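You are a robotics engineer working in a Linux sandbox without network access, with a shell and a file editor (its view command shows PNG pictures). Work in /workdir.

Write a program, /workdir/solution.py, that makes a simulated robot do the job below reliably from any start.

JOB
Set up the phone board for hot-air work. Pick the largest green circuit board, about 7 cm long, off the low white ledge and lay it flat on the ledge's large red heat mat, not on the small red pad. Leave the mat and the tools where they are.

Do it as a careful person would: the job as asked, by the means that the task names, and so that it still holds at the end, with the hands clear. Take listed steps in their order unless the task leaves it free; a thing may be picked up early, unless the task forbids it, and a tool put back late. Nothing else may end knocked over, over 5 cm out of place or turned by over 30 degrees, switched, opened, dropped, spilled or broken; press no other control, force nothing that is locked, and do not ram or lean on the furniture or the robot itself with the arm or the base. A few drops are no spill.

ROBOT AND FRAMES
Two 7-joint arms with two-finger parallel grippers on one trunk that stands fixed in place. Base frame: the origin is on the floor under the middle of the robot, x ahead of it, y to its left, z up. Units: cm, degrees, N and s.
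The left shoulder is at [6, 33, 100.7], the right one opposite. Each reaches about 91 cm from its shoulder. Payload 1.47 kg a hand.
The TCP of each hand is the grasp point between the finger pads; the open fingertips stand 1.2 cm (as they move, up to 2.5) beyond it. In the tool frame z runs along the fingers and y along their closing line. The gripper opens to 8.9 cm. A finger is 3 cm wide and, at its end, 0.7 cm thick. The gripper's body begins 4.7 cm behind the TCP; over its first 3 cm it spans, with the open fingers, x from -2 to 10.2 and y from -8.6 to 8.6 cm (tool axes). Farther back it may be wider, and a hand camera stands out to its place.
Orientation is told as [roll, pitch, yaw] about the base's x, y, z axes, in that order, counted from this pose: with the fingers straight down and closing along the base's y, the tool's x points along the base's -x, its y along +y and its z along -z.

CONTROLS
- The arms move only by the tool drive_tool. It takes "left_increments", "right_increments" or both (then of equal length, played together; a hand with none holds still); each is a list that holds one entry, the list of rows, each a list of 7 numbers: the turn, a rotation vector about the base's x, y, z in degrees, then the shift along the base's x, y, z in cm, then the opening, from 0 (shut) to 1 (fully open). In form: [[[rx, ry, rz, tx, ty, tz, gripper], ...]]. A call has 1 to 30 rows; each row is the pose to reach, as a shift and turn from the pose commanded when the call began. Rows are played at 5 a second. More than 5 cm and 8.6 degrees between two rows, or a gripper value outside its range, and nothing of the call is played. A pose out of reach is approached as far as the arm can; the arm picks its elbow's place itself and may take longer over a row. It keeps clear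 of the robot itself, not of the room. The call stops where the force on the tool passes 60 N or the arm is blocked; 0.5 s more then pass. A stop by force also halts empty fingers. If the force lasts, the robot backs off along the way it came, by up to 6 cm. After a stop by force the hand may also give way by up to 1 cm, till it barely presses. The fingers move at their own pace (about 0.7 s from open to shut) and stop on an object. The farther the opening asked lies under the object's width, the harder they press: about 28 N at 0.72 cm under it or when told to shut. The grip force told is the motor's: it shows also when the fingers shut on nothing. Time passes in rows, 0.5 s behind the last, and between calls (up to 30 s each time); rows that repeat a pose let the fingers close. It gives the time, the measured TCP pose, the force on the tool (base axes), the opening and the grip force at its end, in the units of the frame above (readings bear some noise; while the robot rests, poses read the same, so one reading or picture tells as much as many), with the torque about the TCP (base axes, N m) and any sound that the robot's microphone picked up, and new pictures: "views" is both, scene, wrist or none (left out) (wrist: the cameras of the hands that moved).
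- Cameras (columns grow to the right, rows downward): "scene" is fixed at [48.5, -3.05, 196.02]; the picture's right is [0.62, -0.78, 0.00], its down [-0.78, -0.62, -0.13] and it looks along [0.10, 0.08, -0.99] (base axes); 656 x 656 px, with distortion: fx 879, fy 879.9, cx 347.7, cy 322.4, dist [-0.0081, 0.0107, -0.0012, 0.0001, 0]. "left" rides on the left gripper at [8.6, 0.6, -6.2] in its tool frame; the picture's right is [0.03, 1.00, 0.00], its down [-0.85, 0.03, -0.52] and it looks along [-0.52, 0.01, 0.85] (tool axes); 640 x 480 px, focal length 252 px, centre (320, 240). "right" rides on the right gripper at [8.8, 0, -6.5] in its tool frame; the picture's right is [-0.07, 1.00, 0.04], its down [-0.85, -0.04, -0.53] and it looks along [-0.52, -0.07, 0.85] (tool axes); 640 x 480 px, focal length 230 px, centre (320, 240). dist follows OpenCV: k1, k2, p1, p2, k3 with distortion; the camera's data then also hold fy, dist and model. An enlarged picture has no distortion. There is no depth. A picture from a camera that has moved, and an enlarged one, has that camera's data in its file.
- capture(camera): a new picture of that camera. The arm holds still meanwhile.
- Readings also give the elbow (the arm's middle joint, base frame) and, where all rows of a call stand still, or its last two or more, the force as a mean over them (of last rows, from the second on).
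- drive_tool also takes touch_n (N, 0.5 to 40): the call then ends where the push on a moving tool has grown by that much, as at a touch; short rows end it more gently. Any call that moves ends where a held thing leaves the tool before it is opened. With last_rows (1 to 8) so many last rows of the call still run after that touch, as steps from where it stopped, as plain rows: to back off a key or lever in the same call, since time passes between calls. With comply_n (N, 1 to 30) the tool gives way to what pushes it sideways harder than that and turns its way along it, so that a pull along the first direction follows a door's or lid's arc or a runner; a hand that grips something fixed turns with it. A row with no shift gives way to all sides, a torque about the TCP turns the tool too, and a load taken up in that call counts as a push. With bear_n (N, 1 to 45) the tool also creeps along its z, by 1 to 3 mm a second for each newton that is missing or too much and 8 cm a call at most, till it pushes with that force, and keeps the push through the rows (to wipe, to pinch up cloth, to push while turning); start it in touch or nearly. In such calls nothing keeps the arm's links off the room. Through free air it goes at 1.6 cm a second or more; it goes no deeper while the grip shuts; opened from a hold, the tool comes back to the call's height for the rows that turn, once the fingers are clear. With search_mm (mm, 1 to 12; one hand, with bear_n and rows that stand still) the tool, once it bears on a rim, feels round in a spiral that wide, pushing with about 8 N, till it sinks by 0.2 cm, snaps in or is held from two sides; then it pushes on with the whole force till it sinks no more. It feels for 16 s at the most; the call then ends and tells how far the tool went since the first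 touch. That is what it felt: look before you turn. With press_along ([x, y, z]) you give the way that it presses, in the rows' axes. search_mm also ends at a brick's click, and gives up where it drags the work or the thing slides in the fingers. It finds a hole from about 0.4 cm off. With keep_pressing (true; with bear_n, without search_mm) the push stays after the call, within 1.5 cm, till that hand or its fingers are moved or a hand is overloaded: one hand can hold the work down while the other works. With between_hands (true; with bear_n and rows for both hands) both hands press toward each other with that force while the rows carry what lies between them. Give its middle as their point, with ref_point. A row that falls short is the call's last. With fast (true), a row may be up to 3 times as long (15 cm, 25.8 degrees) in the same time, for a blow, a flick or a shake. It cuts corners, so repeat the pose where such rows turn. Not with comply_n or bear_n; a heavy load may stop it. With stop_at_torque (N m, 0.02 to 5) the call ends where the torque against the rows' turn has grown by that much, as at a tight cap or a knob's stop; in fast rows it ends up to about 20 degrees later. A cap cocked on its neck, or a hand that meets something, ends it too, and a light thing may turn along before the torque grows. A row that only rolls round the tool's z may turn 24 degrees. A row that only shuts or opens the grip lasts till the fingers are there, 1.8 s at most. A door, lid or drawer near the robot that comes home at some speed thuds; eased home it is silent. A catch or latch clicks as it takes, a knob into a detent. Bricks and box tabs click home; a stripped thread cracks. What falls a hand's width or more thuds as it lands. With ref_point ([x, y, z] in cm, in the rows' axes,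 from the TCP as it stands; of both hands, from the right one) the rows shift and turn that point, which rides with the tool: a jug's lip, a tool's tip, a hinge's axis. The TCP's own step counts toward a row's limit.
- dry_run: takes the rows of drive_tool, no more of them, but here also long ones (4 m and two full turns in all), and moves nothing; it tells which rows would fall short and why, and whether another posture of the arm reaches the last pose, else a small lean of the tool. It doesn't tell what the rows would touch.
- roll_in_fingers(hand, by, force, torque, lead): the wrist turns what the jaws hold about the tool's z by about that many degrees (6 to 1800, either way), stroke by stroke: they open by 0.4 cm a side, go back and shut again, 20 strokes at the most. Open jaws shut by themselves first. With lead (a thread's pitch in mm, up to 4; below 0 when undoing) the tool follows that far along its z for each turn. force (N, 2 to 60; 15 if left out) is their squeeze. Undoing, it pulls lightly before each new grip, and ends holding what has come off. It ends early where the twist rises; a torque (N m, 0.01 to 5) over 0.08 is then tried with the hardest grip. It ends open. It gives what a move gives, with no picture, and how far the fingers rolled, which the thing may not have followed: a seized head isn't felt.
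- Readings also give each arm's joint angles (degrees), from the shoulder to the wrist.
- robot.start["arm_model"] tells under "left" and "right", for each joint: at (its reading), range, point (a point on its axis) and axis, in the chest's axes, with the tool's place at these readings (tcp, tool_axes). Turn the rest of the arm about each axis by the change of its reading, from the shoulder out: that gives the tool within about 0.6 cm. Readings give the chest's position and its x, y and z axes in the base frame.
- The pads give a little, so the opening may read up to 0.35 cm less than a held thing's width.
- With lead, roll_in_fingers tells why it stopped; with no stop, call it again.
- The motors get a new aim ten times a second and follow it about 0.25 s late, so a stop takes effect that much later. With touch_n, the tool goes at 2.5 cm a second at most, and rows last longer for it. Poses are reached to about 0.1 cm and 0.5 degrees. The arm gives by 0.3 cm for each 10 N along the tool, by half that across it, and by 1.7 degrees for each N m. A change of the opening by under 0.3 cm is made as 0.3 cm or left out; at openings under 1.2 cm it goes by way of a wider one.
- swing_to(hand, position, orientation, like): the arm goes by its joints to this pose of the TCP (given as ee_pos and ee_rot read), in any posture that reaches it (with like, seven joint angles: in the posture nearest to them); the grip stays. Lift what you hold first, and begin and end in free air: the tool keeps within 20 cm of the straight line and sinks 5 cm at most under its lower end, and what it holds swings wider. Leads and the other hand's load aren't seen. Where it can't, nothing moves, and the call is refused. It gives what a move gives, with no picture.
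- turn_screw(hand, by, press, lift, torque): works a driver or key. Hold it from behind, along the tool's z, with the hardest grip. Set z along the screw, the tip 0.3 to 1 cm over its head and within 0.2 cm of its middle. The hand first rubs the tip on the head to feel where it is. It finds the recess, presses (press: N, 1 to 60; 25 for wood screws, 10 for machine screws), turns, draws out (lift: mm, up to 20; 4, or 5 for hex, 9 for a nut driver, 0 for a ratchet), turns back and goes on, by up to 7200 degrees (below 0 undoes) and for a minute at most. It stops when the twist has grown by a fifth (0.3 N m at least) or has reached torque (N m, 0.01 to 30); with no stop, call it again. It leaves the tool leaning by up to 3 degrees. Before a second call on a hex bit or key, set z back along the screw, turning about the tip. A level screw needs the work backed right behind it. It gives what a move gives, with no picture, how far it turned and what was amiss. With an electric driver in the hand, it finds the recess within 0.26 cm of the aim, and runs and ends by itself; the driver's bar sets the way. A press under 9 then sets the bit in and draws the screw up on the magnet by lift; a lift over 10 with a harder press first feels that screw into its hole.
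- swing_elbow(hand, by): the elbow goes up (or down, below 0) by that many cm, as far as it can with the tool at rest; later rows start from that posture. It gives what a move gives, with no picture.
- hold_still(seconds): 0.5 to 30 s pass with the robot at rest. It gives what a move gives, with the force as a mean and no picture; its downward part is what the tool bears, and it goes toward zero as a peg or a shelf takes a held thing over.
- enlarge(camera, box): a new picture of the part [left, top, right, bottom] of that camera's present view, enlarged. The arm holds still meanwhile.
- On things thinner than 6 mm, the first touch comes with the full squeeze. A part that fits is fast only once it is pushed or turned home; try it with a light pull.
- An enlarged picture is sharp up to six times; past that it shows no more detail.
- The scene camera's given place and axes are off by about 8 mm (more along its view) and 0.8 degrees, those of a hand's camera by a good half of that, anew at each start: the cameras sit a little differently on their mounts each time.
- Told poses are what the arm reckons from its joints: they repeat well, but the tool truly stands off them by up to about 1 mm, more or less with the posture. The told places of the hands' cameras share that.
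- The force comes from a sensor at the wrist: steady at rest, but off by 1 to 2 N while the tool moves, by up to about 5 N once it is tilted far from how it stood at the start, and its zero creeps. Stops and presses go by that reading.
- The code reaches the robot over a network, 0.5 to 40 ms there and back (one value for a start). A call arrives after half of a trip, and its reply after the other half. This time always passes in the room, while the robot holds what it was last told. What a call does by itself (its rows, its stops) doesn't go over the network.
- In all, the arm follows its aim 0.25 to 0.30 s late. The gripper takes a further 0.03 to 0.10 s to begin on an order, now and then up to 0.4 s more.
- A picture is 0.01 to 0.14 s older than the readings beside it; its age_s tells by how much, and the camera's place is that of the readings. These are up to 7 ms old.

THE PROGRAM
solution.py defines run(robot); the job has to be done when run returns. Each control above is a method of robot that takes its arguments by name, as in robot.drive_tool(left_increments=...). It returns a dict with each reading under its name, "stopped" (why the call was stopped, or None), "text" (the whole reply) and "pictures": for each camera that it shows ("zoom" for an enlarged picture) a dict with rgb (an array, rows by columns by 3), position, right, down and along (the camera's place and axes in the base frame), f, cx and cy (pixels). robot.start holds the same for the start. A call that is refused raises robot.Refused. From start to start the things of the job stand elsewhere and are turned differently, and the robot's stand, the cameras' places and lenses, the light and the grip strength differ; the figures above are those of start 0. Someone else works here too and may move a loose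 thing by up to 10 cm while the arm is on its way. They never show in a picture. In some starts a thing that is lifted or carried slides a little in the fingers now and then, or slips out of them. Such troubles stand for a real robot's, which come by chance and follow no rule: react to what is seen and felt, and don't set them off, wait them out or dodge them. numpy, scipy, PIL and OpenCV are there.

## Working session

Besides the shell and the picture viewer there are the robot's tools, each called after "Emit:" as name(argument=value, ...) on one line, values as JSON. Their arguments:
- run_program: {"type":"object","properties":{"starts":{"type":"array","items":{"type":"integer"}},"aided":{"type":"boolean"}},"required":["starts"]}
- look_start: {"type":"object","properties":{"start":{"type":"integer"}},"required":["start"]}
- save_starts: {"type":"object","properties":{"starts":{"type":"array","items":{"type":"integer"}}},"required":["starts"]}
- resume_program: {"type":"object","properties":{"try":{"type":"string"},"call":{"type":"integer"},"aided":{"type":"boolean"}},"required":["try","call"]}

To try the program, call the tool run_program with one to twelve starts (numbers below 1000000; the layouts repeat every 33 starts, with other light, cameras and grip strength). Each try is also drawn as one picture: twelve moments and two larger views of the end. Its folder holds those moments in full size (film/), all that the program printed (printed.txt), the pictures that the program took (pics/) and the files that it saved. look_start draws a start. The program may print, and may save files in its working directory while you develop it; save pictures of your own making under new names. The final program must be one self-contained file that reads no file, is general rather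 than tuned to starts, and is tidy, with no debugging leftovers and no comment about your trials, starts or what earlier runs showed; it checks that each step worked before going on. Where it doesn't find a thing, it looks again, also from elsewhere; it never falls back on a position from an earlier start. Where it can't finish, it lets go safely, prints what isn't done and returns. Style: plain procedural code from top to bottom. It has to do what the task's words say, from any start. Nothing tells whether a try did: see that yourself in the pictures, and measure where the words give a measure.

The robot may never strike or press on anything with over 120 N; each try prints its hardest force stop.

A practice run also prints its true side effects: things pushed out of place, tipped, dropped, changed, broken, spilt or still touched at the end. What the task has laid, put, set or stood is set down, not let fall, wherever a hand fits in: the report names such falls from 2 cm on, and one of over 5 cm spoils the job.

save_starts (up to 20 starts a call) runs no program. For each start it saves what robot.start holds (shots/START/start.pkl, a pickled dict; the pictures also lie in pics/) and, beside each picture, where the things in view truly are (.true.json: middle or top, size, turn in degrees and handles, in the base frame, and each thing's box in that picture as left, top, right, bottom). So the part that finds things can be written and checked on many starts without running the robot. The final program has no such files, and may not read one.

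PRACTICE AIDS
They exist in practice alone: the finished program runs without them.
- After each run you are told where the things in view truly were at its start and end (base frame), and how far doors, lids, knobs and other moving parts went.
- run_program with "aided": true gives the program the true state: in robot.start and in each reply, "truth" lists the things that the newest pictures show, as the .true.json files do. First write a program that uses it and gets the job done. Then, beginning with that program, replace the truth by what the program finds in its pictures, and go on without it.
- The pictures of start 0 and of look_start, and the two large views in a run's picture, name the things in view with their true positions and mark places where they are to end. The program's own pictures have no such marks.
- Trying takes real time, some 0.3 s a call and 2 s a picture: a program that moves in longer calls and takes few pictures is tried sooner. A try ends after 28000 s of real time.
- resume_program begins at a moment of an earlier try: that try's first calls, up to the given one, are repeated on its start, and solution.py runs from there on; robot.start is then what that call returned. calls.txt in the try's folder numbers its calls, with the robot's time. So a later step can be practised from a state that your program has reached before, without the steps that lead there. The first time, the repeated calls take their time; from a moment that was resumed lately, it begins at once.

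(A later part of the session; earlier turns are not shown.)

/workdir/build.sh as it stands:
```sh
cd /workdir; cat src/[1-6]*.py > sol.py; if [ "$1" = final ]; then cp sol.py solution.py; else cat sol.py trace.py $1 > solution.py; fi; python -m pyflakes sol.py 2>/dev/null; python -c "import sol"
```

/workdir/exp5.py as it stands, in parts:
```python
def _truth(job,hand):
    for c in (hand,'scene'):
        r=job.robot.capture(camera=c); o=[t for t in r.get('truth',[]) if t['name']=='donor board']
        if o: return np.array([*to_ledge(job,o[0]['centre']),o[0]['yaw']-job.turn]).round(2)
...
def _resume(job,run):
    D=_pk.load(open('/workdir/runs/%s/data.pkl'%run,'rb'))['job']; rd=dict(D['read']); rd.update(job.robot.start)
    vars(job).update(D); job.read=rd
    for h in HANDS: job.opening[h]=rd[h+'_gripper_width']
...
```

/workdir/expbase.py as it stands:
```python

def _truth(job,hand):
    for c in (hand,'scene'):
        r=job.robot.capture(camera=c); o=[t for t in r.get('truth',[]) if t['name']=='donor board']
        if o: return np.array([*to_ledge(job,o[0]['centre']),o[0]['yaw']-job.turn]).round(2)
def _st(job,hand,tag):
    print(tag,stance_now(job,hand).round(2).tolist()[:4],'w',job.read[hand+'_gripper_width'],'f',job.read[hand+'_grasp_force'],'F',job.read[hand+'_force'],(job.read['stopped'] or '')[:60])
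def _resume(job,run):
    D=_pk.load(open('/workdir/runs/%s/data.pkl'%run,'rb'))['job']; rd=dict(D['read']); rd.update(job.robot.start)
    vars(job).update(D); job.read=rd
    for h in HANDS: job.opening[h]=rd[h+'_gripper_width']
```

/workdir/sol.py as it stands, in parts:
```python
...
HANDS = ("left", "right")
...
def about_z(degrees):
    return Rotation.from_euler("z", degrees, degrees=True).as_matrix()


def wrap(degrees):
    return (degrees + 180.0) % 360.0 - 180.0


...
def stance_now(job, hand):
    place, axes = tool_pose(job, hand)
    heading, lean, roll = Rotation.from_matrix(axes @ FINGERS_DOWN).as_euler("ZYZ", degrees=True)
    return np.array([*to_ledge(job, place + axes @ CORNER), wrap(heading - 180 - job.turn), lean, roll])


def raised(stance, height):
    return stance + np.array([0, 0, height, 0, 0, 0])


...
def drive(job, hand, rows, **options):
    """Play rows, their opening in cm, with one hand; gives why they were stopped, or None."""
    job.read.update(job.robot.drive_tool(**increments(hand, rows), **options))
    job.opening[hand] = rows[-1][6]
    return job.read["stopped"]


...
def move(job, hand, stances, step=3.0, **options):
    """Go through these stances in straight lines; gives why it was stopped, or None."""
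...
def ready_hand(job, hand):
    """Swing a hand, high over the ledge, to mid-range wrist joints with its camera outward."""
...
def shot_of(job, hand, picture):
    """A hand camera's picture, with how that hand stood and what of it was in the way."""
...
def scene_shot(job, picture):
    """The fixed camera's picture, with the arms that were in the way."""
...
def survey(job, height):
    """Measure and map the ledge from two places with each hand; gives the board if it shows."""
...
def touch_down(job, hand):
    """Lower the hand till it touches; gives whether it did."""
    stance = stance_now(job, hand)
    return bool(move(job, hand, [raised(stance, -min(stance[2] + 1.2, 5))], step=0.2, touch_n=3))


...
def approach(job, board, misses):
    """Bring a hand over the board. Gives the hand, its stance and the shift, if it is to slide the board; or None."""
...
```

Emit:
resume_program(try="018_start46", call=23, aided=true)

```text
start 46: the program ran to its end; ended at 502 s after 255 calls; force stops 0; side effects: the hand isn't clear of donor board; picture: runs/020_start46/film.png
truly, at the start (base frame, cm): donor board middle [72.5, -31.3, 72.4], turned -174.0 degrees; worn heat mat top [71.4, 28.5, 72.4], turned 73.0 degrees; old toothbrush middle [71.1, 36.2, 73.1], turned 35.0 degrees; blue port board middle [79.1, 20.1, 78.0], turned -31.0 degrees; SIM reader flex cable middle [80.1, 17.0, 78.0], turned 43.0 degrees; buzzer module middle [82.4, 41.1, 78.3], turned -72.0 degrees; camera bracket middle [85.7, 30.7, 78.2], turned -71.0 degrees; headphone jack board middle [82.7, 44.4, 78.0], turned -36.0 degrees; used paper wipe middle [88.3, 34.4, 78.1], its own corners [[85.6, 37.0, 78.0], [88.2, 30.6, 78.0], [91.0, 31.8, 78.0],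 [88.5, 38.2, 78.0]], 100% lying open; side key board middle [86.1, 44.0, 78.0], turned -54.0 degrees; display label card middle [86.6, 15.0, 78.0], turned -19.0 degrees; steel connector bracket middle [89.2, 38.6, 78.1], turned 9.0 degrees; cracked screen glass middle [88.0, 42.5, 78.6], turned 13.0 degrees; touch flex cable middle [89.0, 40.0, 78.0], turned 47.0 degrees; black SIM tray middle [89.3, 18.5, 78.1], turned 0.0 degrees; slim screwdriver middle [88.7, 42.7, 78.3], turned -43.0 degrees
truly, at the end (base frame, cm): donor board middle [68.1, -28.3, 72.4], turned 153.0 degrees; worn heat mat top [71.4, 28.5, 72.4], turned 73.0 degrees; old toothbrush middle [71.1, 36.2, 73.1], turned 35.0 degrees; UV curing lamp middle [86.5, -33.9, 82.1], turned -87.0 degrees; scratched circuit board middle [83.8, -46.6, 77.8], turned -79.0 degrees; UV start key middle [86.2, -37.8, 86.7], slid to -0.0 (shut 0.0, open 0.2); clear wrapper film middle [73.5, -6.3, 72.4], its own corners [[69.6, -3.8, 72.9], [71.5, -10.5, 72.2], [77.5, -8.9, 72.2], [75.6, -2.2, 73.0]], 100% lying open; blue port board middle [79.1, 20.1, 78.0], turned -31.0 degrees; warmer dial middle [82.4, -11.0, 82.8], turned to 0.0 degrees (shut 0.0, open 270.0); precision screwdriver middle [66.2, -2.2, 73.1], turned -147.0 degrees; buzzer module middle [82.4, 41.1, 78.3], turned -72.0 degrees; SIM reader flex cable middle [80.1, 17.0, 78.0], turned 43.0 degrees; camera bracket middle [85.7, 30.7, 78.2], turned -71.0 degrees; headphone jack board middle [82.7, 44.4, 78.0], turned -36.0 degrees; charger power switch middle [93.9, -19.4, 79.6], turned to -0.0 degrees (shut 0.0, open 24.0); warmer power switch middle [82.7, -6.5, 82.9], turned to -0.0 degrees (shut 0.0, open 24.0)
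truly, parts that move: warmer power switch turns from 0 (shut) to 24 (open) degrees: -0 at the start, -0 to -0 on the way, -0 at the end; warmer dial turns from 0 (shut) to 270 (open) degrees: 0 at the start, 0 to 0 on the way, 0 at the end; UV start key slides from 0 (shut) to 2 (open) mm: -0 at the start, -0 to -0 on the way, -0 at the end; charger power switch turns from 0 (shut) to 24 (open) degrees: -0 at the start, -0 to -0 on the way, -0 at the end
The board lies flat on the large red mat.
```

```bash
cd /workdir && cat runs/020*/exp.txt
```

```text
can 28 4 3.3 -0.6 | 3.40:2 z0.16 lift 3.33:0 FAIL
can 28 4 3.3 -0.6 | 3.36:1 z0.18 FAIL
can 28 4 2.7 -0.6 | 3.40:0!held thing left the to z0.18 FAIL
can 28 4 2.7 -0.6 | 3.19:18 z0.15 lift 3.19:18 3.19:18 3.19:18 OK
can 28 10 3.3 -0.6 | 3.51:0 z0.12 FAIL
can 28 10 3.3 -0.6 | 3.69:0!held thing left the to z0.16 FAIL
can 28 10 2.7 -0.6 | 3.19:20 z0.19 lift 3.19:21 3.19:21 3.19:20 OK
can 28 10 2.7 -0.6 | 3.19:19 z0.19 lift 3.19:20 3.19:20 3.19:19 OK
can 45 4 3.3 -0.6 | 3.33:1 z0.16 FAIL
can 45 4 3.3 -0.6 | 3.25:8 z0.15 lift 3.25:0 FAIL
can 45 4 2.7 -0.6 | 3.25:20 z0.16 lift 3.25:20 3.25:20 3.25:19 OK
can 45 4 2.7 -0.6 | 3.25:21 z0.18 lift 3.25:21 3.25:21 3.25:21 OK
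can 45 10 3.3 -0.6 | 3.65:0!held thing left the to z0.16 FAIL
can 45 10 3.3 -0.6 | 3.36:0 z0.14 FAIL
can 45 10 2.7 -0.6 | 3.25:20 z0.18 lift 3.25:21 3.25:21 3.25:21 OK
can 45 10 2.7 -0.6 | 3.25:20 z0.16 lift 3.25:20 3.25:20 3.25:21 OK
rim 45 2 4.27 0 | 4.28:0 z-0.02 FAIL
rim 45 2 4.27 0 | 4.24:0 z0.07 FAIL
rim 45 6 4.27 0 | 4.28:0!held thing left the to z0.00 FAIL
rim 45 6 4.27 0 | 4.28:0 z0.01 FAIL
rim 55 2 4.27 0 | 4.31:1 z-0.00 FAIL
rim 55 2 4.27 0 | 4.31:0 z0.07 FAIL
rim 55 6 4.27 0 | 4.28:0 z0.02 FAIL
rim 55 6 4.27 0 | 4.31:1 z-0.02 FAIL
len 35 4 5.6 0.6 | 6.95:0!held thing left the to z-0.38 FAIL
len 35 4 5.6 0.6 | 6.23:6!held thing left the to z-0.19 lift 6.16:18 6.19:19 6.16:19 OK
len 35 10 5.6 0.6 | 6.99:0!held thing left the to z-0.37 FAIL
len 35 10 5.6 0.6 | 7.09:1!held thing left the to z-0.42 FAIL
len 45 4 5.6 0.6 | 6.23:20 z-0.13 lift 6.23:20 6.23:20 6.23:21 OK
len 45 4 5.6 0.6 | 6.29:1!held thing left the to z-0.18 FAIL
len 45 10 5.6 0.6 | 7.39:0!held thing left the to z-0.37 FAIL
len 45 10 5.6 0.6 | 7.05:0!held thing left the to z-0.34 FAIL
len 55 4 5.6 0.6 | 6.73:1!held thing left the to z-0.23 FAIL
len 55 4 5.6 0.6 | 6.63:5!held thing left the to z-0.21 lift 5.57:0 FAIL
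len 55 10 5.6 0.6 | 6.95:0!held thing left the to z-0.27 FAIL
len 55 10 5.6 0.6 | 7.35:0!held thing left the to z-0.33 FAIL
```

```bash
cd /workdir && cat expbase.py - > exp5.py <<'E'
def trial(job,hand,lean,bear,cmd,off,ey,eh,w0,home):
    b=_truth(job,hand); yaw=b[3]
    h=wrap(2*(yaw-HB))/2+HB+eh
    st=np.array([*([*b[:2],0]+about_z(yaw)@[off,.05+ey,0]),h,lean,0]); job.opening[hand]=w0
    move(job,hand,[raised(st,1.0)]*3); touch_down(job,hand)
    B=dict(bear_n=bear,press_along=[0,0,-1])
    R=lambda:'%.2f:%.0f'%(job.read[hand+'_gripper_width'],job.read[hand+'_grasp_force'])
    out=['l%d b%d c%.1f x%.1f y%.1f h%d w%.1f |'%(lean,bear,cmd,off,ey,eh,w0)]
    for k in range(4):
        q=drive(job,hand,[[0]*6+[w] for w in [w0]*5*(k==0)+[cmd]*6],**B)
        out+=[R()+('!'+q[q.find(')')+7:][:5] if q else '')]
        if not q or job.read[hand+'_gripper_width']<3.1: break
    held=lambda:job.read[hand+'_grasp_force']>1.5 and job.read[hand+'_gripper_width']>2.5
    if held():
        move(job,hand,[raised(st,1.0)],step=.4); out+=['lift',R()]
        hs=np.array([*home[:2],1,h+np.clip(wrap(2*(home[2]-yaw))/2,-20,20),lean,0])
        for k in range(2):
            if held(): move(job,hand,[hs+[0,d,0,0,0,0] for d in (4,0,4,0,4,0)],step=2); out+=[R()]
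    out+=['OK' if held() else 'FAIL']
    if held(): touch_down(job,hand)
    drive(job,hand,[[0]*6+[w0]]*2); move(job,hand,[raised(stance_now(job,hand),1)])
    print(*out,file=open('exp.txt','a'))
def lay_board_on_mat(job):
    _resume(job,RUN)
    for t in TRIALS: trial(job,'right',*t,HOME)
E
cat exp5.py - > e.py <<'E'
RUN='018_start36'; HOME=(7,-33,30); HB=20
TRIALS=[(l,b,c,-.6,0,0,4.0) for l in (28,36,45) for b in (3,6,10) for c in (2.7,3.05)]+[(40,8,2.7,x,0,0,4.) for x in (-2,-1.6,-1.2,-.9,-.3,0,.3)]+[(40,8,2.7,-.7,y,0,4.1) for y in (-.45,-.3,-.15,.15,.3,.45)]+[(40,8,2.7,-.7,0,h,4.1) for h in (-8,-4,4,8)]+[(40,b,2.7,-.7,0,0,5.2) for b in (3,3,3,8,8,8)]
E
sh build.sh e.py
```

```text
(no output)
```

Emit:
resume_program(try="018_start36", call=24, aided=true)

```text
start 36: the program ran to its end; ended at 629 s after 349 calls; force stops 2, the hardest at 60 N; side effects: none; picture: runs/021_start36/film.png
truly, at the start (base frame, cm): donor board middle [48.8, -36.3, 73.3], turned -129.0 degrees; worn heat mat top [50.4, 10.3, 73.3], turned -111.0 degrees; blue port board middle [59.0, 4.0, 78.9], turned -39.0 degrees; SIM reader flex cable middle [59.4, 0.8, 79.0], turned 34.0 degrees; old toothbrush middle [50.2, 2.6, 74.0], turned -148.0 degrees; display label card middle [65.7, -2.1, 78.9], turned -27.0 degrees; camera bracket middle [67.0, 13.6, 79.1], turned -79.0 degrees; black SIM tray middle [68.9, 1.1, 79.0], turned -8.0 degrees; blue SIM tray middle [71.2, 3.7, 79.0], turned -18.0 degrees; red laminating pad middle [51.1, -12.8, 73.4], turned -74.0 degrees; used paper wipe middle [70.2, 16.9, 79.0], its own corners [[67.9, 19.9, 78.9], [69.5, 13.2, 78.9], [72.4, 13.9, 78.9], [70.8, 20.6, 78.9]], 100% lying open; white loudspeaker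 middle [72.1, 0.4, 79.0], turned -11.0 degrees; opened phone middle [54.8, -18.8, 79.0], turned -95.0 degrees; vibration motor middle [72.5, -1.3, 79.0], turned 6.0 degrees; silicone repair mat middle [73.2, 10.6, 78.8], turned -95.0 degrees; UV start key middle [57.8, -54.2, 87.6], slid to -0.0 (shut 0.0, open 0.2)
truly, at the end (base frame, cm): donor board middle [41.1, -36.9, 73.3], turned -151.0 degrees; worn heat mat top [50.4, 10.3, 73.3], turned -111.0 degrees; clear wrapper film middle [49.7, -21.3, 73.3], its own corners [[46.2, -18.3, 73.8], [47.1, -25.2, 73.1], [53.2, -24.4, 73.1], [52.4, -17.5, 73.8]], 100% lying open; precision screwdriver middle [43.0, -16.2, 74.0], turned -156.0 degrees; warmer dial middle [57.8, -27.2, 83.7], turned to 0.0 degrees (shut 0.0, open 270.0); opened phone middle [54.8, -18.8, 79.0], turned -95.0 degrees; warmer power switch middle [58.8, -22.8, 83.8], turned to -0.0 degrees (shut 0.0, open 24.0); buzzer module middle [65.2, 24.4, 79.2], turned -80.0 degrees; blue port board middle [59.0, 4.0, 78.9], turned -39.0 degrees; red laminating pad middle [51.1, -12.8, 73.4], turned -74.0 degrees; old toothbrush middle [50.2, 2.6, 74.0], turned -148.0 degrees; headphone jack board middle [66.0, 27.6, 78.9], turned -44.0 degrees; UV curing lamp middle [58.6, -50.5, 83.0], turned -95.0 degrees; camera bracket middle [67.0, 13.6, 79.1], turned -79.0 degrees; charger power switch middle [68.0, -37.1, 80.5], turned to -0.0 degrees (shut 0.0, open 24.0); SIM reader flex cable middle [59.4, 0.8, 79.0], turned 34.0 degrees
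truly, parts that move: UV start key slides from 0 (shut) to 2 (open) mm: -0 at the start, -0 to -0 on the way, -0 at the end; warmer power switch turns from 0 (shut) to 24 (open) degrees: -0 at the start, -0 to -0 on the way, -0 at the end; warmer dial turns from 0 (shut) to 270 (open) degrees: 0 at the start, 0 to 0 on the way, 0 at the end; charger power switch turns from 0 (shut) to 24 (open) degrees: -0 at the start, -0 to -0 on the way, -0 at the end
The board lies flat on the large red mat.
```

```bash
cd /workdir && cat runs/021*/exp.txt
```

```text
l28 b3 c2.7 x-0.6 y0.0 h0 w4.0 | 3.16:19 lift 3.16:20 2.72:0 FAIL
l28 b3 c3.0 x-0.6 y0.0 h0 w4.0 | 3.23:2 lift 3.21:2 FAIL
l28 b6 c2.7 x-0.6 y0.0 h0 w4.0 | 3.21:19 lift 3.21:20 3.21:19 2.67:0 FAIL
l28 b6 c3.0 x-0.6 y0.0 h0 w4.0 | 3.28:3 lift 3.23:2 3.23:2 3.23:2 OK
l28 b10 c2.7 x-0.6 y0.0 h0 w4.0 | 3.23:18 lift 3.23:18 3.21:18 3.21:18 OK
l28 b10 c3.0 x-0.6 y0.0 h0 w4.0 | 3.32:4 lift 3.23:2 2.93:0 FAIL
l36 b3 c2.7 x-0.6 y0.0 h0 w4.0 | 3.21:20 lift 3.21:20 2.67:0 FAIL
l36 b3 c3.0 x-0.6 y0.0 h0 w4.0 | 3.23:4 lift 3.23:4 3.23:4 3.21:4 OK
l36 b6 c2.7 x-0.6 y0.0 h0 w4.0 | 3.21:20 lift 3.21:21 2.67:0 FAIL
l36 b6 c3.0 x-0.6 y0.0 h0 w4.0 | 3.23:3 lift 3.23:2 3.23:3 3.08:0 FAIL
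l36 b10 c2.7 x-0.6 y0.0 h0 w4.0 | 3.21:20 lift 3.21:21 2.67:0 FAIL
l36 b10 c3.0 x-0.6 y0.0 h0 w4.0 | 3.23:18 lift 3.23:18 3.23:18 3.23:18 OK
l45 b3 c2.7 x-0.6 y0.0 h0 w4.0 | 3.21:19 lift 3.21:20 2.67:0 FAIL
l45 b3 c3.0 x-0.6 y0.0 h0 w4.0 | 3.23:3 lift 3.23:3 3.23:3 3.23:3 OK
l45 b6 c2.7 x-0.6 y0.0 h0 w4.0 | 3.23:20 lift 3.23:20 3.23:20 3.23:20 OK
l45 b6 c3.0 x-0.6 y0.0 h0 w4.0 | 3.23:20 lift 3.21:20 3.21:20 3.21:20 OK
l45 b10 c2.7 x-0.6 y0.0 h0 w4.0 | 3.23:20 lift 3.23:20 2.72:0 FAIL
l45 b10 c3.0 x-0.6 y0.0 h0 w4.0 | 3.23:20 lift 3.23:21 3.00:0 FAIL
l40 b8 c2.7 x-2.0 y0.0 h0 w4.0 | 3.23:20 lift 2.72:0 FAIL
l40 b8 c2.7 x-1.6 y0.0 h0 w4.0 | 3.23:20 lift 3.23:20 2.76:0 FAIL
l40 b8 c2.7 x-1.2 y0.0 h0 w4.0 | 3.23:20 lift 3.23:20 3.23:20 2.67:0 FAIL
l40 b8 c2.7 x-0.9 y0.0 h0 w4.0 | 3.21:20 lift 3.21:20 3.21:20 3.21:20 OK
l40 b8 c2.7 x-0.3 y0.0 h0 w4.0 | 3.21:20 lift 3.21:19 2.67:0 FAIL
l40 b8 c2.7 x0.0 y0.0 h0 w4.0 | 3.16:20 lift 3.16:21 2.72:0 FAIL
l40 b8 c2.7 x0.3 y0.0 h0 w4.0 | 3.21:19!force 2.65:0!held  FAIL
l40 b8 c2.7 x-0.7 y-0.5 h0 w4.1 | 2.72:0!held  FAIL
l40 b8 c2.7 x-0.7 y-0.3 h0 w4.1 | 2.67:0!held  FAIL
l40 b8 c2.7 x-0.7 y-0.1 h0 w4.1 | 3.23:20 lift 3.23:20 3.23:19 3.21:19 OK
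l40 b8 c2.7 x-0.7 y0.1 h0 w4.1 | 3.23:20 lift 3.23:20 3.23:20 3.23:20 OK
l40 b8 c2.7 x-0.7 y0.3 h0 w4.1 | 3.21:20 lift 3.21:19 2.76:0 FAIL
l40 b8 c2.7 x-0.7 y0.5 h0 w4.1 | 3.23:20 lift 3.23:20 3.23:20 3.23:20 OK
l40 b8 c2.7 x-0.7 y0.0 h-8 w4.1 | 3.23:20 lift 3.23:20 2.67:0 FAIL
l40 b8 c2.7 x-0.7 y0.0 h-4 w4.1 | 3.23:20 lift 3.23:20 2.72:0 FAIL
l40 b8 c2.7 x-0.7 y0.0 h4 w4.1 | 3.21:21 lift 2.67:0 FAIL
l40 b8 c2.7 x-0.7 y0.0 h8 w4.1 | 3.28:20 lift 3.28:19 3.28:19 2.72:0 FAIL
l40 b3 c2.7 x-0.7 y0.0 h0 w5.2 | 3.23:20 lift 3.23:20 3.23:20 2.72:0 FAIL
l40 b3 c2.7 x-0.7 y0.0 h0 w5.2 | 3.21:20 lift 3.21:20 3.21:20 3.21:20 OK
l40 b3 c2.7 x-0.7 y0.0 h0 w5.2 | 3.23:20 lift 3.23:20 2.72:0 FAIL
l40 b8 c2.7 x-0.7 y0.0 h0 w5.2 | 3.21:19 lift 3.21:20 3.23:19 3.23:19 OK
l40 b8 c2.7 x-0.7 y0.0 h0 w5.2 | 2.72:0!force FAIL
l40 b8 c2.7 x-0.7 y0.0 h0 w5.2 | 3.21:19 lift 3.21:20 2.67:0 FAIL
```

```bash
cd /workdir && cat expbase.py - > exp6.py <<'E'
def _tt(job,hand):
    for c in (hand,'scene'):
        r=job.robot.capture(camera=c); o=[t for t in r.get('truth',[]) if t['name']=='donor board']
        if o: return 'tilt%s'%o[0]['tilt']
def P(*a): print(*a,file=open('exp.txt','a'))
def lay_board_on_mat(job):
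    _resume(job,RUN); hand='right'
    R=lambda:'%.2f:%.0f'%(job.read[hand+'_gripper_width'],job.read[hand+'_grasp_force'])
    held=lambda:job.read[hand+'_grasp_force']>1.5 and job.read[hand+'_gripper_width']>2.5
    def can(lean,bear,cmd,off):
        b=_truth(job,hand); yaw=b[3]; h=wrap(2*(yaw-20))/2+20; w0=4.1
        st=np.array([*([*b[:2],0]+about_z(yaw)@[off,.12,0]),h,lean,0]); job.opening[hand]=w0
        move(job,hand,[raised(st,1.0)]*3); touch_down(job,hand)
        drive(job,hand,[[0]*6+[w] for w in [w0]*5+[cmd]*6],bear_n=bear,press_along=[0,0,-1])
        return st,b
    for t in [(36,6,2.7,-.6)]*3+[(36,6,2.7,-1.6)]*2+[(20,6,2.7,-.6)]*2+[(36,16,2.7,-.6)]*2:
        st,b=can(*t); out=[t,R()]
        if held():
            move(job,hand,[raised(st,.7)],step=.4); t0=job.read['time']
            while held() and job.read['time']<t0+15: drive(job,hand,[[0]*6+[t[2]]]*3)
            out+=['held %.1f s'%(job.read['time']-t0),R()]
            if held():
                out+=[_tt(job,hand)]; t0=job.read['time']
                while held() and job.read['time']<t0+15: move(job,hand,[raised(st,.7)+[0,d,0,0,0,0] for d in (4,0)],step=2)
                out+=['shaken %.1f s'%(job.read['time']-t0),R()]
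        if held(): touch_down(job,hand)
        drive(job,hand,[[0]*6+[4.1]]*2); move(job,hand,[raised(stance_now(job,hand),1)]); P(*out)
    for cmd in (3.6,3.6,4.0):
        for k in range(3):
            st,b=can(36,6,2.7,-.6)
            g=np.array([1.3+.6,st[1],.35,0,36,0])
            move(job,hand,[raised(st,.35),g],step=1); out=[R()]
            touch_down(job,hand); drive(job,hand,[[0]*6+[4.1]]*2); move(job,hand,[raised(stance_now(job,hand),1)])
            b=_truth(job,hand); P('to edge',out,b)
            if b[0]<1.8: break
        h=wrap(2*b[3])/2
        st=np.array([*([*b[:2],0]-2.3*about_z(h)[:,0]),h,28,0]); job.opening[hand]=5.4
        move(job,hand,[raised(st,1.0)]*3); touch_down(job,hand); out=[stance_now(job,hand)[:3].round(2)]
        drive(job,hand,[[0,0,0,0,0,.25,o] for o in [5.3,4.9,4.9]+[cmd]*5]); out+=[R()]
        s0=stance_now(job,hand); hs=np.array([5,st[1],.6,h,28,0])
        move(job,hand,[raised(s0,.8),hs],step=.6); out+=[R(),_tt(job,hand),_truth(job,hand)]; t0=job.read['time']
        while held() and job.read['time']<t0+30: move(job,hand,[hs+[0,d,0,0,0,0] for d in (4,0)*3],step=2)
        out+=['shaken %.1f s'%(job.read['time']-t0),R(),_tt(job,hand),_truth(job,hand)]
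        if held(): touch_down(job,hand)
        drive(job,hand,[[0]*6+[5.4]]*2); move(job,hand,[raised(stance_now(job,hand),1)]); P(*out)
RUN='018_start36'
E
sh build.sh exp6.py
```

```text
(no output)
```

Emit:
resume_program(try="018_start36", call=24, aided=true)

```text
start 36: the program ran to its end; ended at 483 s after 303 calls; force stops 1, the hardest at 60 N; side effects: the hand isn't clear of donor board; picture: runs/022_start36/film.png
truly, at the start (base frame, cm): donor board middle [48.8, -36.3, 73.3], turned -129.0 degrees; worn heat mat top [50.4, 10.3, 73.3], turned -111.0 degrees; blue port board middle [59.0, 4.0, 78.9], turned -39.0 degrees; SIM reader flex cable middle [59.4, 0.8, 79.0], turned 34.0 degrees; old toothbrush middle [50.2, 2.6, 74.0], turned -148.0 degrees; display label card middle [65.7, -2.1, 78.9], turned -27.0 degrees; camera bracket middle [67.0, 13.6, 79.1], turned -79.0 degrees; black SIM tray middle [68.9, 1.1, 79.0], turned -8.0 degrees; blue SIM tray middle [71.2, 3.7, 79.0], turned -18.0 degrees; red laminating pad middle [51.1, -12.8, 73.4], turned -74.0 degrees; used paper wipe middle [70.2, 16.9, 79.0], its own corners [[67.9, 19.9, 78.9], [69.5, 13.2, 78.9], [72.4, 13.9, 78.9], [70.8, 20.6, 78.9]], 100% lying open; white loudspeaker middle [72.1, 0.4, 79.0], turned -11.0 degrees; opened phone middle [54.8, -18.8, 79.0], turned -95.0 degrees; vibration motor middle [72.5, -1.3, 79.0], turned 6.0 degrees; silicone repair mat middle [73.2, 10.6, 78.8], turned -95.0 degrees; UV start key middle [57.8, -54.2, 87.6], slid to -0.0 (shut 0.0, open 0.2)
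truly, at the end (base frame, cm): donor board middle [43.0, -24.0, 73.3], turned 174.0 degrees; worn heat mat top [50.4, 10.3, 73.3], turned -111.0 degrees; precision screwdriver middle [43.0, -16.2, 74.0], turned -156.0 degrees; clear wrapper film middle [49.7, -21.1, 73.3], its own corners [[46.3, -17.9, 73.8], [46.9, -24.8, 73.1], [53.1, -24.3, 73.1], [52.5, -17.4, 73.8]], 100% lying open; opened phone middle [54.8, -18.8, 79.0], turned -95.0 degrees; red laminating pad middle [51.1, -12.8, 73.4], turned -74.0 degrees; warmer dial middle [57.8, -27.2, 83.7], turned to 0.0 degrees (shut 0.0, open 270.0); warmer power switch middle [58.8, -22.8, 83.8], turned to -0.0 degrees (shut 0.0, open 24.0); buzzer module middle [65.2, 24.4, 79.2], turned -80.0 degrees; blue port board middle [59.0, 4.0, 78.9], turned -39.0 degrees; old toothbrush middle [50.2, 2.6, 74.0], turned -148.0 degrees; headphone jack board middle [66.0, 27.6, 78.9], turned -44.0 degrees; camera bracket middle [67.0, 13.6, 79.1], turned -79.0 degrees; port cover middle [67.5, 27.9, 79.0], turned 42.0 degrees; SIM reader flex cable middle [59.4, 0.8, 79.0], turned 34.0 degrees; side key board middle [69.4, 26.7, 78.9], turned -62.0 degrees
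truly, parts that move: UV start key slides from 0 (shut) to 2 (open) mm: -0 at the start, -0 to -0 on the way, -0 at the end; warmer dial turns from 0 (shut) to 270 (open) degrees: 0 at the start, 0 to 0 on the way, 0 at the end; warmer power switch turns from 0 (shut) to 24 (open) degrees: -0 at the start, -0 to -0 on the way, -0 at the end; charger power switch turns from 0 (shut) to 24 (open) degrees: -0 at the start, -0 to -0 on the way, -0 at the end
The board lies flat on the large red mat.
```

```bash
cd /workdir && cat runs/022*/exp.txt
```

```text
(36, 6, 2.7, -0.6) 2.65:0
(36, 6, 2.7, -0.6) 3.21:19 held 16.0 s 3.21:19 tilt0 shaken 15.3 s 3.21:19
(36, 6, 2.7, -0.6) 3.21:20 held 16.0 s 3.21:21 tilt1 shaken 1.2 s 2.72:0
(36, 6, 2.7, -1.6) 3.23:19 held 16.0 s 3.23:20 tilt0 shaken 15.3 s 3.23:20
(36, 6, 2.7, -1.6) 3.23:20 held 0.0 s 2.67:0
(20, 6, 2.7, -0.6) 3.16:20 held 16.0 s 3.21:20 tilt0 shaken 4.8 s 2.67:0
(20, 6, 2.7, -0.6) 3.21:20 held 16.0 s 3.21:20 tilt0 shaken 15.1 s 3.21:20
(36, 16, 2.7, -0.6) 3.23:18 held 16.0 s 3.23:19 tilt0 shaken 7.8 s 2.72:0
(36, 16, 2.7, -0.6) 3.21:19 held 16.0 s 3.21:19 tilt0 shaken 16.7 s 3.21:19
to edge ['3.21:19'] [ 1.2000e+00 -2.3990e+01  1.0000e-01  1.7975e+02]
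[ -1.1  -23.93  -0.68] 4.24:21 4.24:21 tilt1 [  7.33 -23.98   1.1  178.75] shaken 24.6 s 3.60:0 tilt0 [ 7.7400e+00 -2.3030e+01  1.0000e-01  1.7075e+02]
to edge ['2.72:0'] [ 7.8900e+00 -2.2520e+01  1.0000e-01  1.7075e+02]
to edge ['3.21:20'] [ 1.3800e+00 -2.2770e+01  1.0000e-01  1.7975e+02]
[ -0.89 -22.72  -0.54] 4.24:20 4.24:20 tilt0 [  7.31 -22.78   1.   178.75] shaken 32.2 s 4.24:20 tilt9 [  7.41 -22.77   0.7  176.75]
to edge ['3.21:19'] [ 1.4000e+00 -2.2970e+01  1.0000e-01  1.7975e+02]
[ -0.93 -22.9   -0.56] 4.24:5 4.24:5 tilt1 [  7.33 -22.97   1.1  179.75] shaken 1.7 s 3.84:0 tilt0 [ 7.1900e+00 -1.9570e+01  1.0000e-01  1.7975e+02]
```

```bash
cd /workdir && python - <<'E'
s=open('exp6.py').read()
a=s.index("    for t in [(36"); 
s=s[:a]+'''    b=_truth(job,hand)
    for i in range(18):
        cmd=3.4
        for k in range(4):
            if b[0]<1.7 and abs(wrap(2*b[3]))<10: break
            st,b=can(36,6,2.7,-.6)
            g=np.array([1.3+.6,-33,.35,0,36,0])
            if held(): move(job,hand,[raised(st,.35),g],step=1)
            out=[R()]
            if held(): touch_down(job,hand)
            drive(job,hand,[[0]*6+[4.1]]*2); move(job,hand,[raised(stance_now(job,hand),1)])
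            b=_truth(job,hand); P('  to edge',out,b.tolist())
        h=wrap(2*b[3])/2
        st=np.array([*([*b[:2],0]-2.3*about_z(h)[:,0]),h,28,0]); job.opening[hand]=5.4
        move(job,hand,[raised(st,1.0)]*3); touch_down(job,hand); out=[stance_now(job,hand)[2].round(2)]
        drive(job,hand,[[0,0,0,0,0,.25,o] for o in [5.3,4.9,4.9]+[cmd]*5]); out+=[R()]
        s0=stance_now(job,hand); hs=np.array([5,-33,1,h,28,0])
        move(job,hand,[raised(s0,.8),hs],step=.6); out+=[R()]
        for k in range(2):
            if held(): move(job,hand,[hs+[0,d,0,0,0,0] for d in (4,0)*3],step=2); out+=[R()]
        t=_tt(job,hand); b=_truth(job,hand); out+=[t,b.tolist()]
        if held() and t in('tilt0','tilt1','tilt2') and abs(b[0]-7.3)<.2: move(job,hand,[raised(s0,.8),raised(s0,.05)],step=.6)
        elif held(): touch_down(job,hand)
        drive(job,hand,[[0]*6+[5.4]]*2); move(job,hand,[raised(stance_now(job,hand),1.5)]); P(*out); b=_truth(job,hand)
RUN='018_start36'
'''
open('exp7.py','w').write(s)
E
sh build.sh exp7.py
```

```text
(no output)
```

Emit:
resume_program(try="018_start36", call=24, aided=true)

```text
start 36: the program ran to its end; ended at 545 s after 337 calls; force stops 2, the hardest at 60 N; side effects: the hand isn't clear of donor board; picture: runs/023_start36/film.png
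truly, at the start (base frame, cm): donor board middle [48.8, -36.3, 73.3], turned -129.0 degrees; worn heat mat top [50.4, 10.3, 73.3], turned -111.0 degrees; blue port board middle [59.0, 4.0, 78.9], turned -39.0 degrees; SIM reader flex cable middle [59.4, 0.8, 79.0], turned 34.0 degrees; old toothbrush middle [50.2, 2.6, 74.0], turned -148.0 degrees; display label card middle [65.7, -2.1, 78.9], turned -27.0 degrees; camera bracket middle [67.0, 13.6, 79.1], turned -79.0 degrees; black SIM tray middle [68.9, 1.1, 79.0], turned -8.0 degrees; blue SIM tray middle [71.2, 3.7, 79.0], turned -18.0 degrees; red laminating pad middle [51.1, -12.8, 73.4], turned -74.0 degrees; used paper wipe middle [70.2, 16.9, 79.0], its own corners [[67.9, 19.9, 78.9], [69.5, 13.2, 78.9], [72.4, 13.9, 78.9], [70.8, 20.6, 78.9]], 100% lying open; white loudspeaker middle [72.1, 0.4, 79.0], turned -11.0 degrees; opened phone middle [54.8, -18.8, 79.0], turned -95.0 degrees; vibration motor middle [72.5, -1.3, 79.0], turned 6.0 degrees; silicone repair mat middle [73.2, 10.6, 78.8], turned -95.0 degrees; UV start key middle [57.8, -54.2, 87.6], slid to -0.0 (shut 0.0, open 0.2)
truly, at the end (base frame, cm): donor board middle [41.8, -37.3, 73.3], turned 174.0 degrees; worn heat mat top [50.4, 10.3, 73.3], turned -111.0 degrees; clear wrapper film middle [49.7, -21.3, 73.3], its own corners [[46.2, -18.3, 73.8], [47.1, -25.2, 73.1], [53.2, -24.4, 73.1], [52.4, -17.5, 73.8]], 100% lying open; precision screwdriver middle [43.0, -16.2, 74.0], turned -156.0 degrees; warmer dial middle [57.8, -27.2, 83.7], turned to 0.0 degrees (shut 0.0, open 270.0); buzzer module middle [65.2, 24.4, 79.2], turned -80.0 degrees; opened phone middle [54.8, -18.8, 79.0], turned -95.0 degrees; blue port board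 middle [59.0, 4.0, 78.9], turned -39.0 degrees; warmer power switch middle [58.8, -22.8, 83.8], turned to -0.0 degrees (shut 0.0, open 24.0); old toothbrush middle [50.2, 2.6, 74.0], turned -148.0 degrees; headphone jack board middle [66.0, 27.6, 78.9], turned -44.0 degrees; UV curing lamp middle [58.6, -50.5, 83.0], turned -95.0 degrees; camera bracket middle [67.0, 13.6, 79.1], turned -79.0 degrees; port cover middle [67.5, 27.9, 79.0], turned 42.0 degrees; SIM reader flex cable middle [59.4, 0.8, 79.0], turned 34.0 degrees; red laminating pad middle [51.1, -12.8, 73.4], turned -74.0 degrees
truly, parts that move: UV start key slides from 0 (shut) to 2 (open) mm: -0 at the start, -0 to -0 on the way, -0 at the end; warmer dial turns from 0 (shut) to 270 (open) degrees: 0 at the start, 0 to 0 on the way, 0 at the end; warmer power switch turns from 0 (shut) to 24 (open) degrees: -0 at the start, -0 to -0 on the way, -0 at the end; charger power switch turns from 0 (shut) to 24 (open) degrees: -0 at the start, -0 to -0 on the way, -0 at the end
The board lies flat on the large red mat.
```

```bash
cd /workdir && cat runs/023*/exp.txt
```

```text
  to edge ['3.16:19'] [1.5, -32.91, 0.1, 180.75]
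-0.51 4.24:18 4.24:17 4.24:17 3.36:0 tilt0 [7.48, -32.41, 0.1, 179.75]
  to edge ['3.21:19'] [1.5, -32.91, 0.1, 185.75]
  to edge ['4.20:18'] [1.21, -33.04, 1.1, 179.75]
-0.71 4.24:20 4.24:21 3.16:0 tilt0 [7.17, -29.32, 0.1, 178.75]
  to edge ['3.21:19'] [1.3, -32.93, 0.1, 179.75]
-0.65 4.24:20 4.24:21 4.24:21 4.24:21 tilt0 [7.44, -33.01, 1.5, 179.75]
-0.53 4.24:17 3.36:0 tilt1 [1.99, -32.86, 0.1, 178.75]
  to edge ['3.21:20'] [1.3, -32.93, 0.1, 179.75]
-0.67 4.24:20 4.24:20 3.44:0 tilt0 [7.42, -29.9, 0.1, 177.75]
  to edge ['2.72:0'] [1.85, -33.48, 0.1, 183.75]
  to edge ['3.21:21'] [1.31, -33.03, 0.1, 179.75]
-0.65 4.24:16 4.24:17 4.24:16 3.36:0 tilt0 [7.37, -29.4, 0.1, 179.75]
  to edge ['3.21:21'] [1.31, -33.03, 0.1, 179.75]
-0.64 4.24:21 3.49:0 tilt0 [3.53, -33.11, 0.1, 179.75]
  to edge ['3.64:19'] [1.37, -32.62, 0.1, 180.75]
-0.62 4.24:20 4.24:20 3.49:0 tilt0 [7.21, -29.72, 0.1, 179.75]
  to edge ['3.21:21'] [1.5, -32.91, 0.1, 179.75]
-0.52 4.24:17 4.24:17 4.24:17 4.24:17 tilt1 [7.33, -32.92, 1.4, 179.75]
-0.44 4.24:21 4.24:21 4.24:21 4.24:21 tilt4 [7.24, -33.03, 1.2, 178.75]
  to edge ['3.16:19'] [1.4, -32.92, 0.1, 179.75]
-0.6 4.24:16 4.24:17 3.36:0 tilt0 [7.36, -31.21, 0.1, 179.75]
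  to edge ['3.16:19'] [1.39, -32.82, 0.1, 179.75]
-0.54 4.24:17 4.24:17 4.24:18 4.24:17 tilt1 [7.34, -33.02, 1.5, 179.75]
-0.63 4.24:20 4.24:21 4.24:20 4.24:21 tilt1 [7.44, -33.01, 1.6, 178.75]
-0.56 4.24:17 3.36:0 tilt0 [5.81, -32.88, 0.1, 178.75]
  to edge ['2.67:0'] [3.86, -33.47, 0.1, 181.75]
  to edge ['3.23:20'] [1.4, -32.92, 0.1, 179.75]
-0.59 4.24:20 4.24:20 4.24:20 4.24:21 tilt4 [7.44, -33.01, 1.4, 178.75]
  to edge ['3.21:20'] [1.3, -32.93, 0.1, 178.75]
-0.65 4.24:17 3.36:0 tilt0 [2.9, -32.87, 0.1, 178.75]
  to edge ['3.68:19'] [1.36, -32.52, 0.1, 180.75]
-0.65 4.24:21 4.24:20 4.24:20 4.24:21 tilt1 [7.34, -33.02, 1.5, 180.75]
-0.61 4.24:17 4.24:16 4.24:17 4.24:17 tilt4 [7.34, -33.02, 1.4, 179.75]
```

```bash
cd /workdir
python - <<'E'
s=open('exp5.py').read()
s=s.replace("[off,.05+ey,0]","[off,.15+ey,0]")
s=s[:s.index("def lay_board_on_mat")]+'''
def lay_board_on_mat(job):
    global HB
    pictures = job.robot.start["pictures"]
    job.overview = [scene_shot(job, pictures["scene"])] + [shot_of(job, hand, pictures[hand]) for hand in HANDS]
    for hand in HANDS: ready_hand(job, hand)
    board = survey(job, 26); hand,st,sh=approach(job,board,0); HB=st[3]
    for t in TRIALS: trial(job,hand,*t,(7,board[1]-6,board[2]))
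TRIALS=[(l,b,c,-.8,0,0,4.0) for l in (28,40) for b in (4,9) for c in (2.7,2.85,3.0) for k in range(1)]+[(l,6,2.8,-.8,0,0,5.4) for l in (28,40,28,40)]
'''
s=s.replace("for k in range(2):\n            if held(): move(job,hand,[hs+[0,d,0,0,0,0] for d in (4,0,4,0,4,0)]","for k in range(1):\n            if held(): move(job,hand,[hs+[0,d,0,0,0,0] for d in (0,-4,0,-4,0)]")
open('exp8.py','w').write(s)
E
sh build.sh exp8.py
```

```text
(no output)
```

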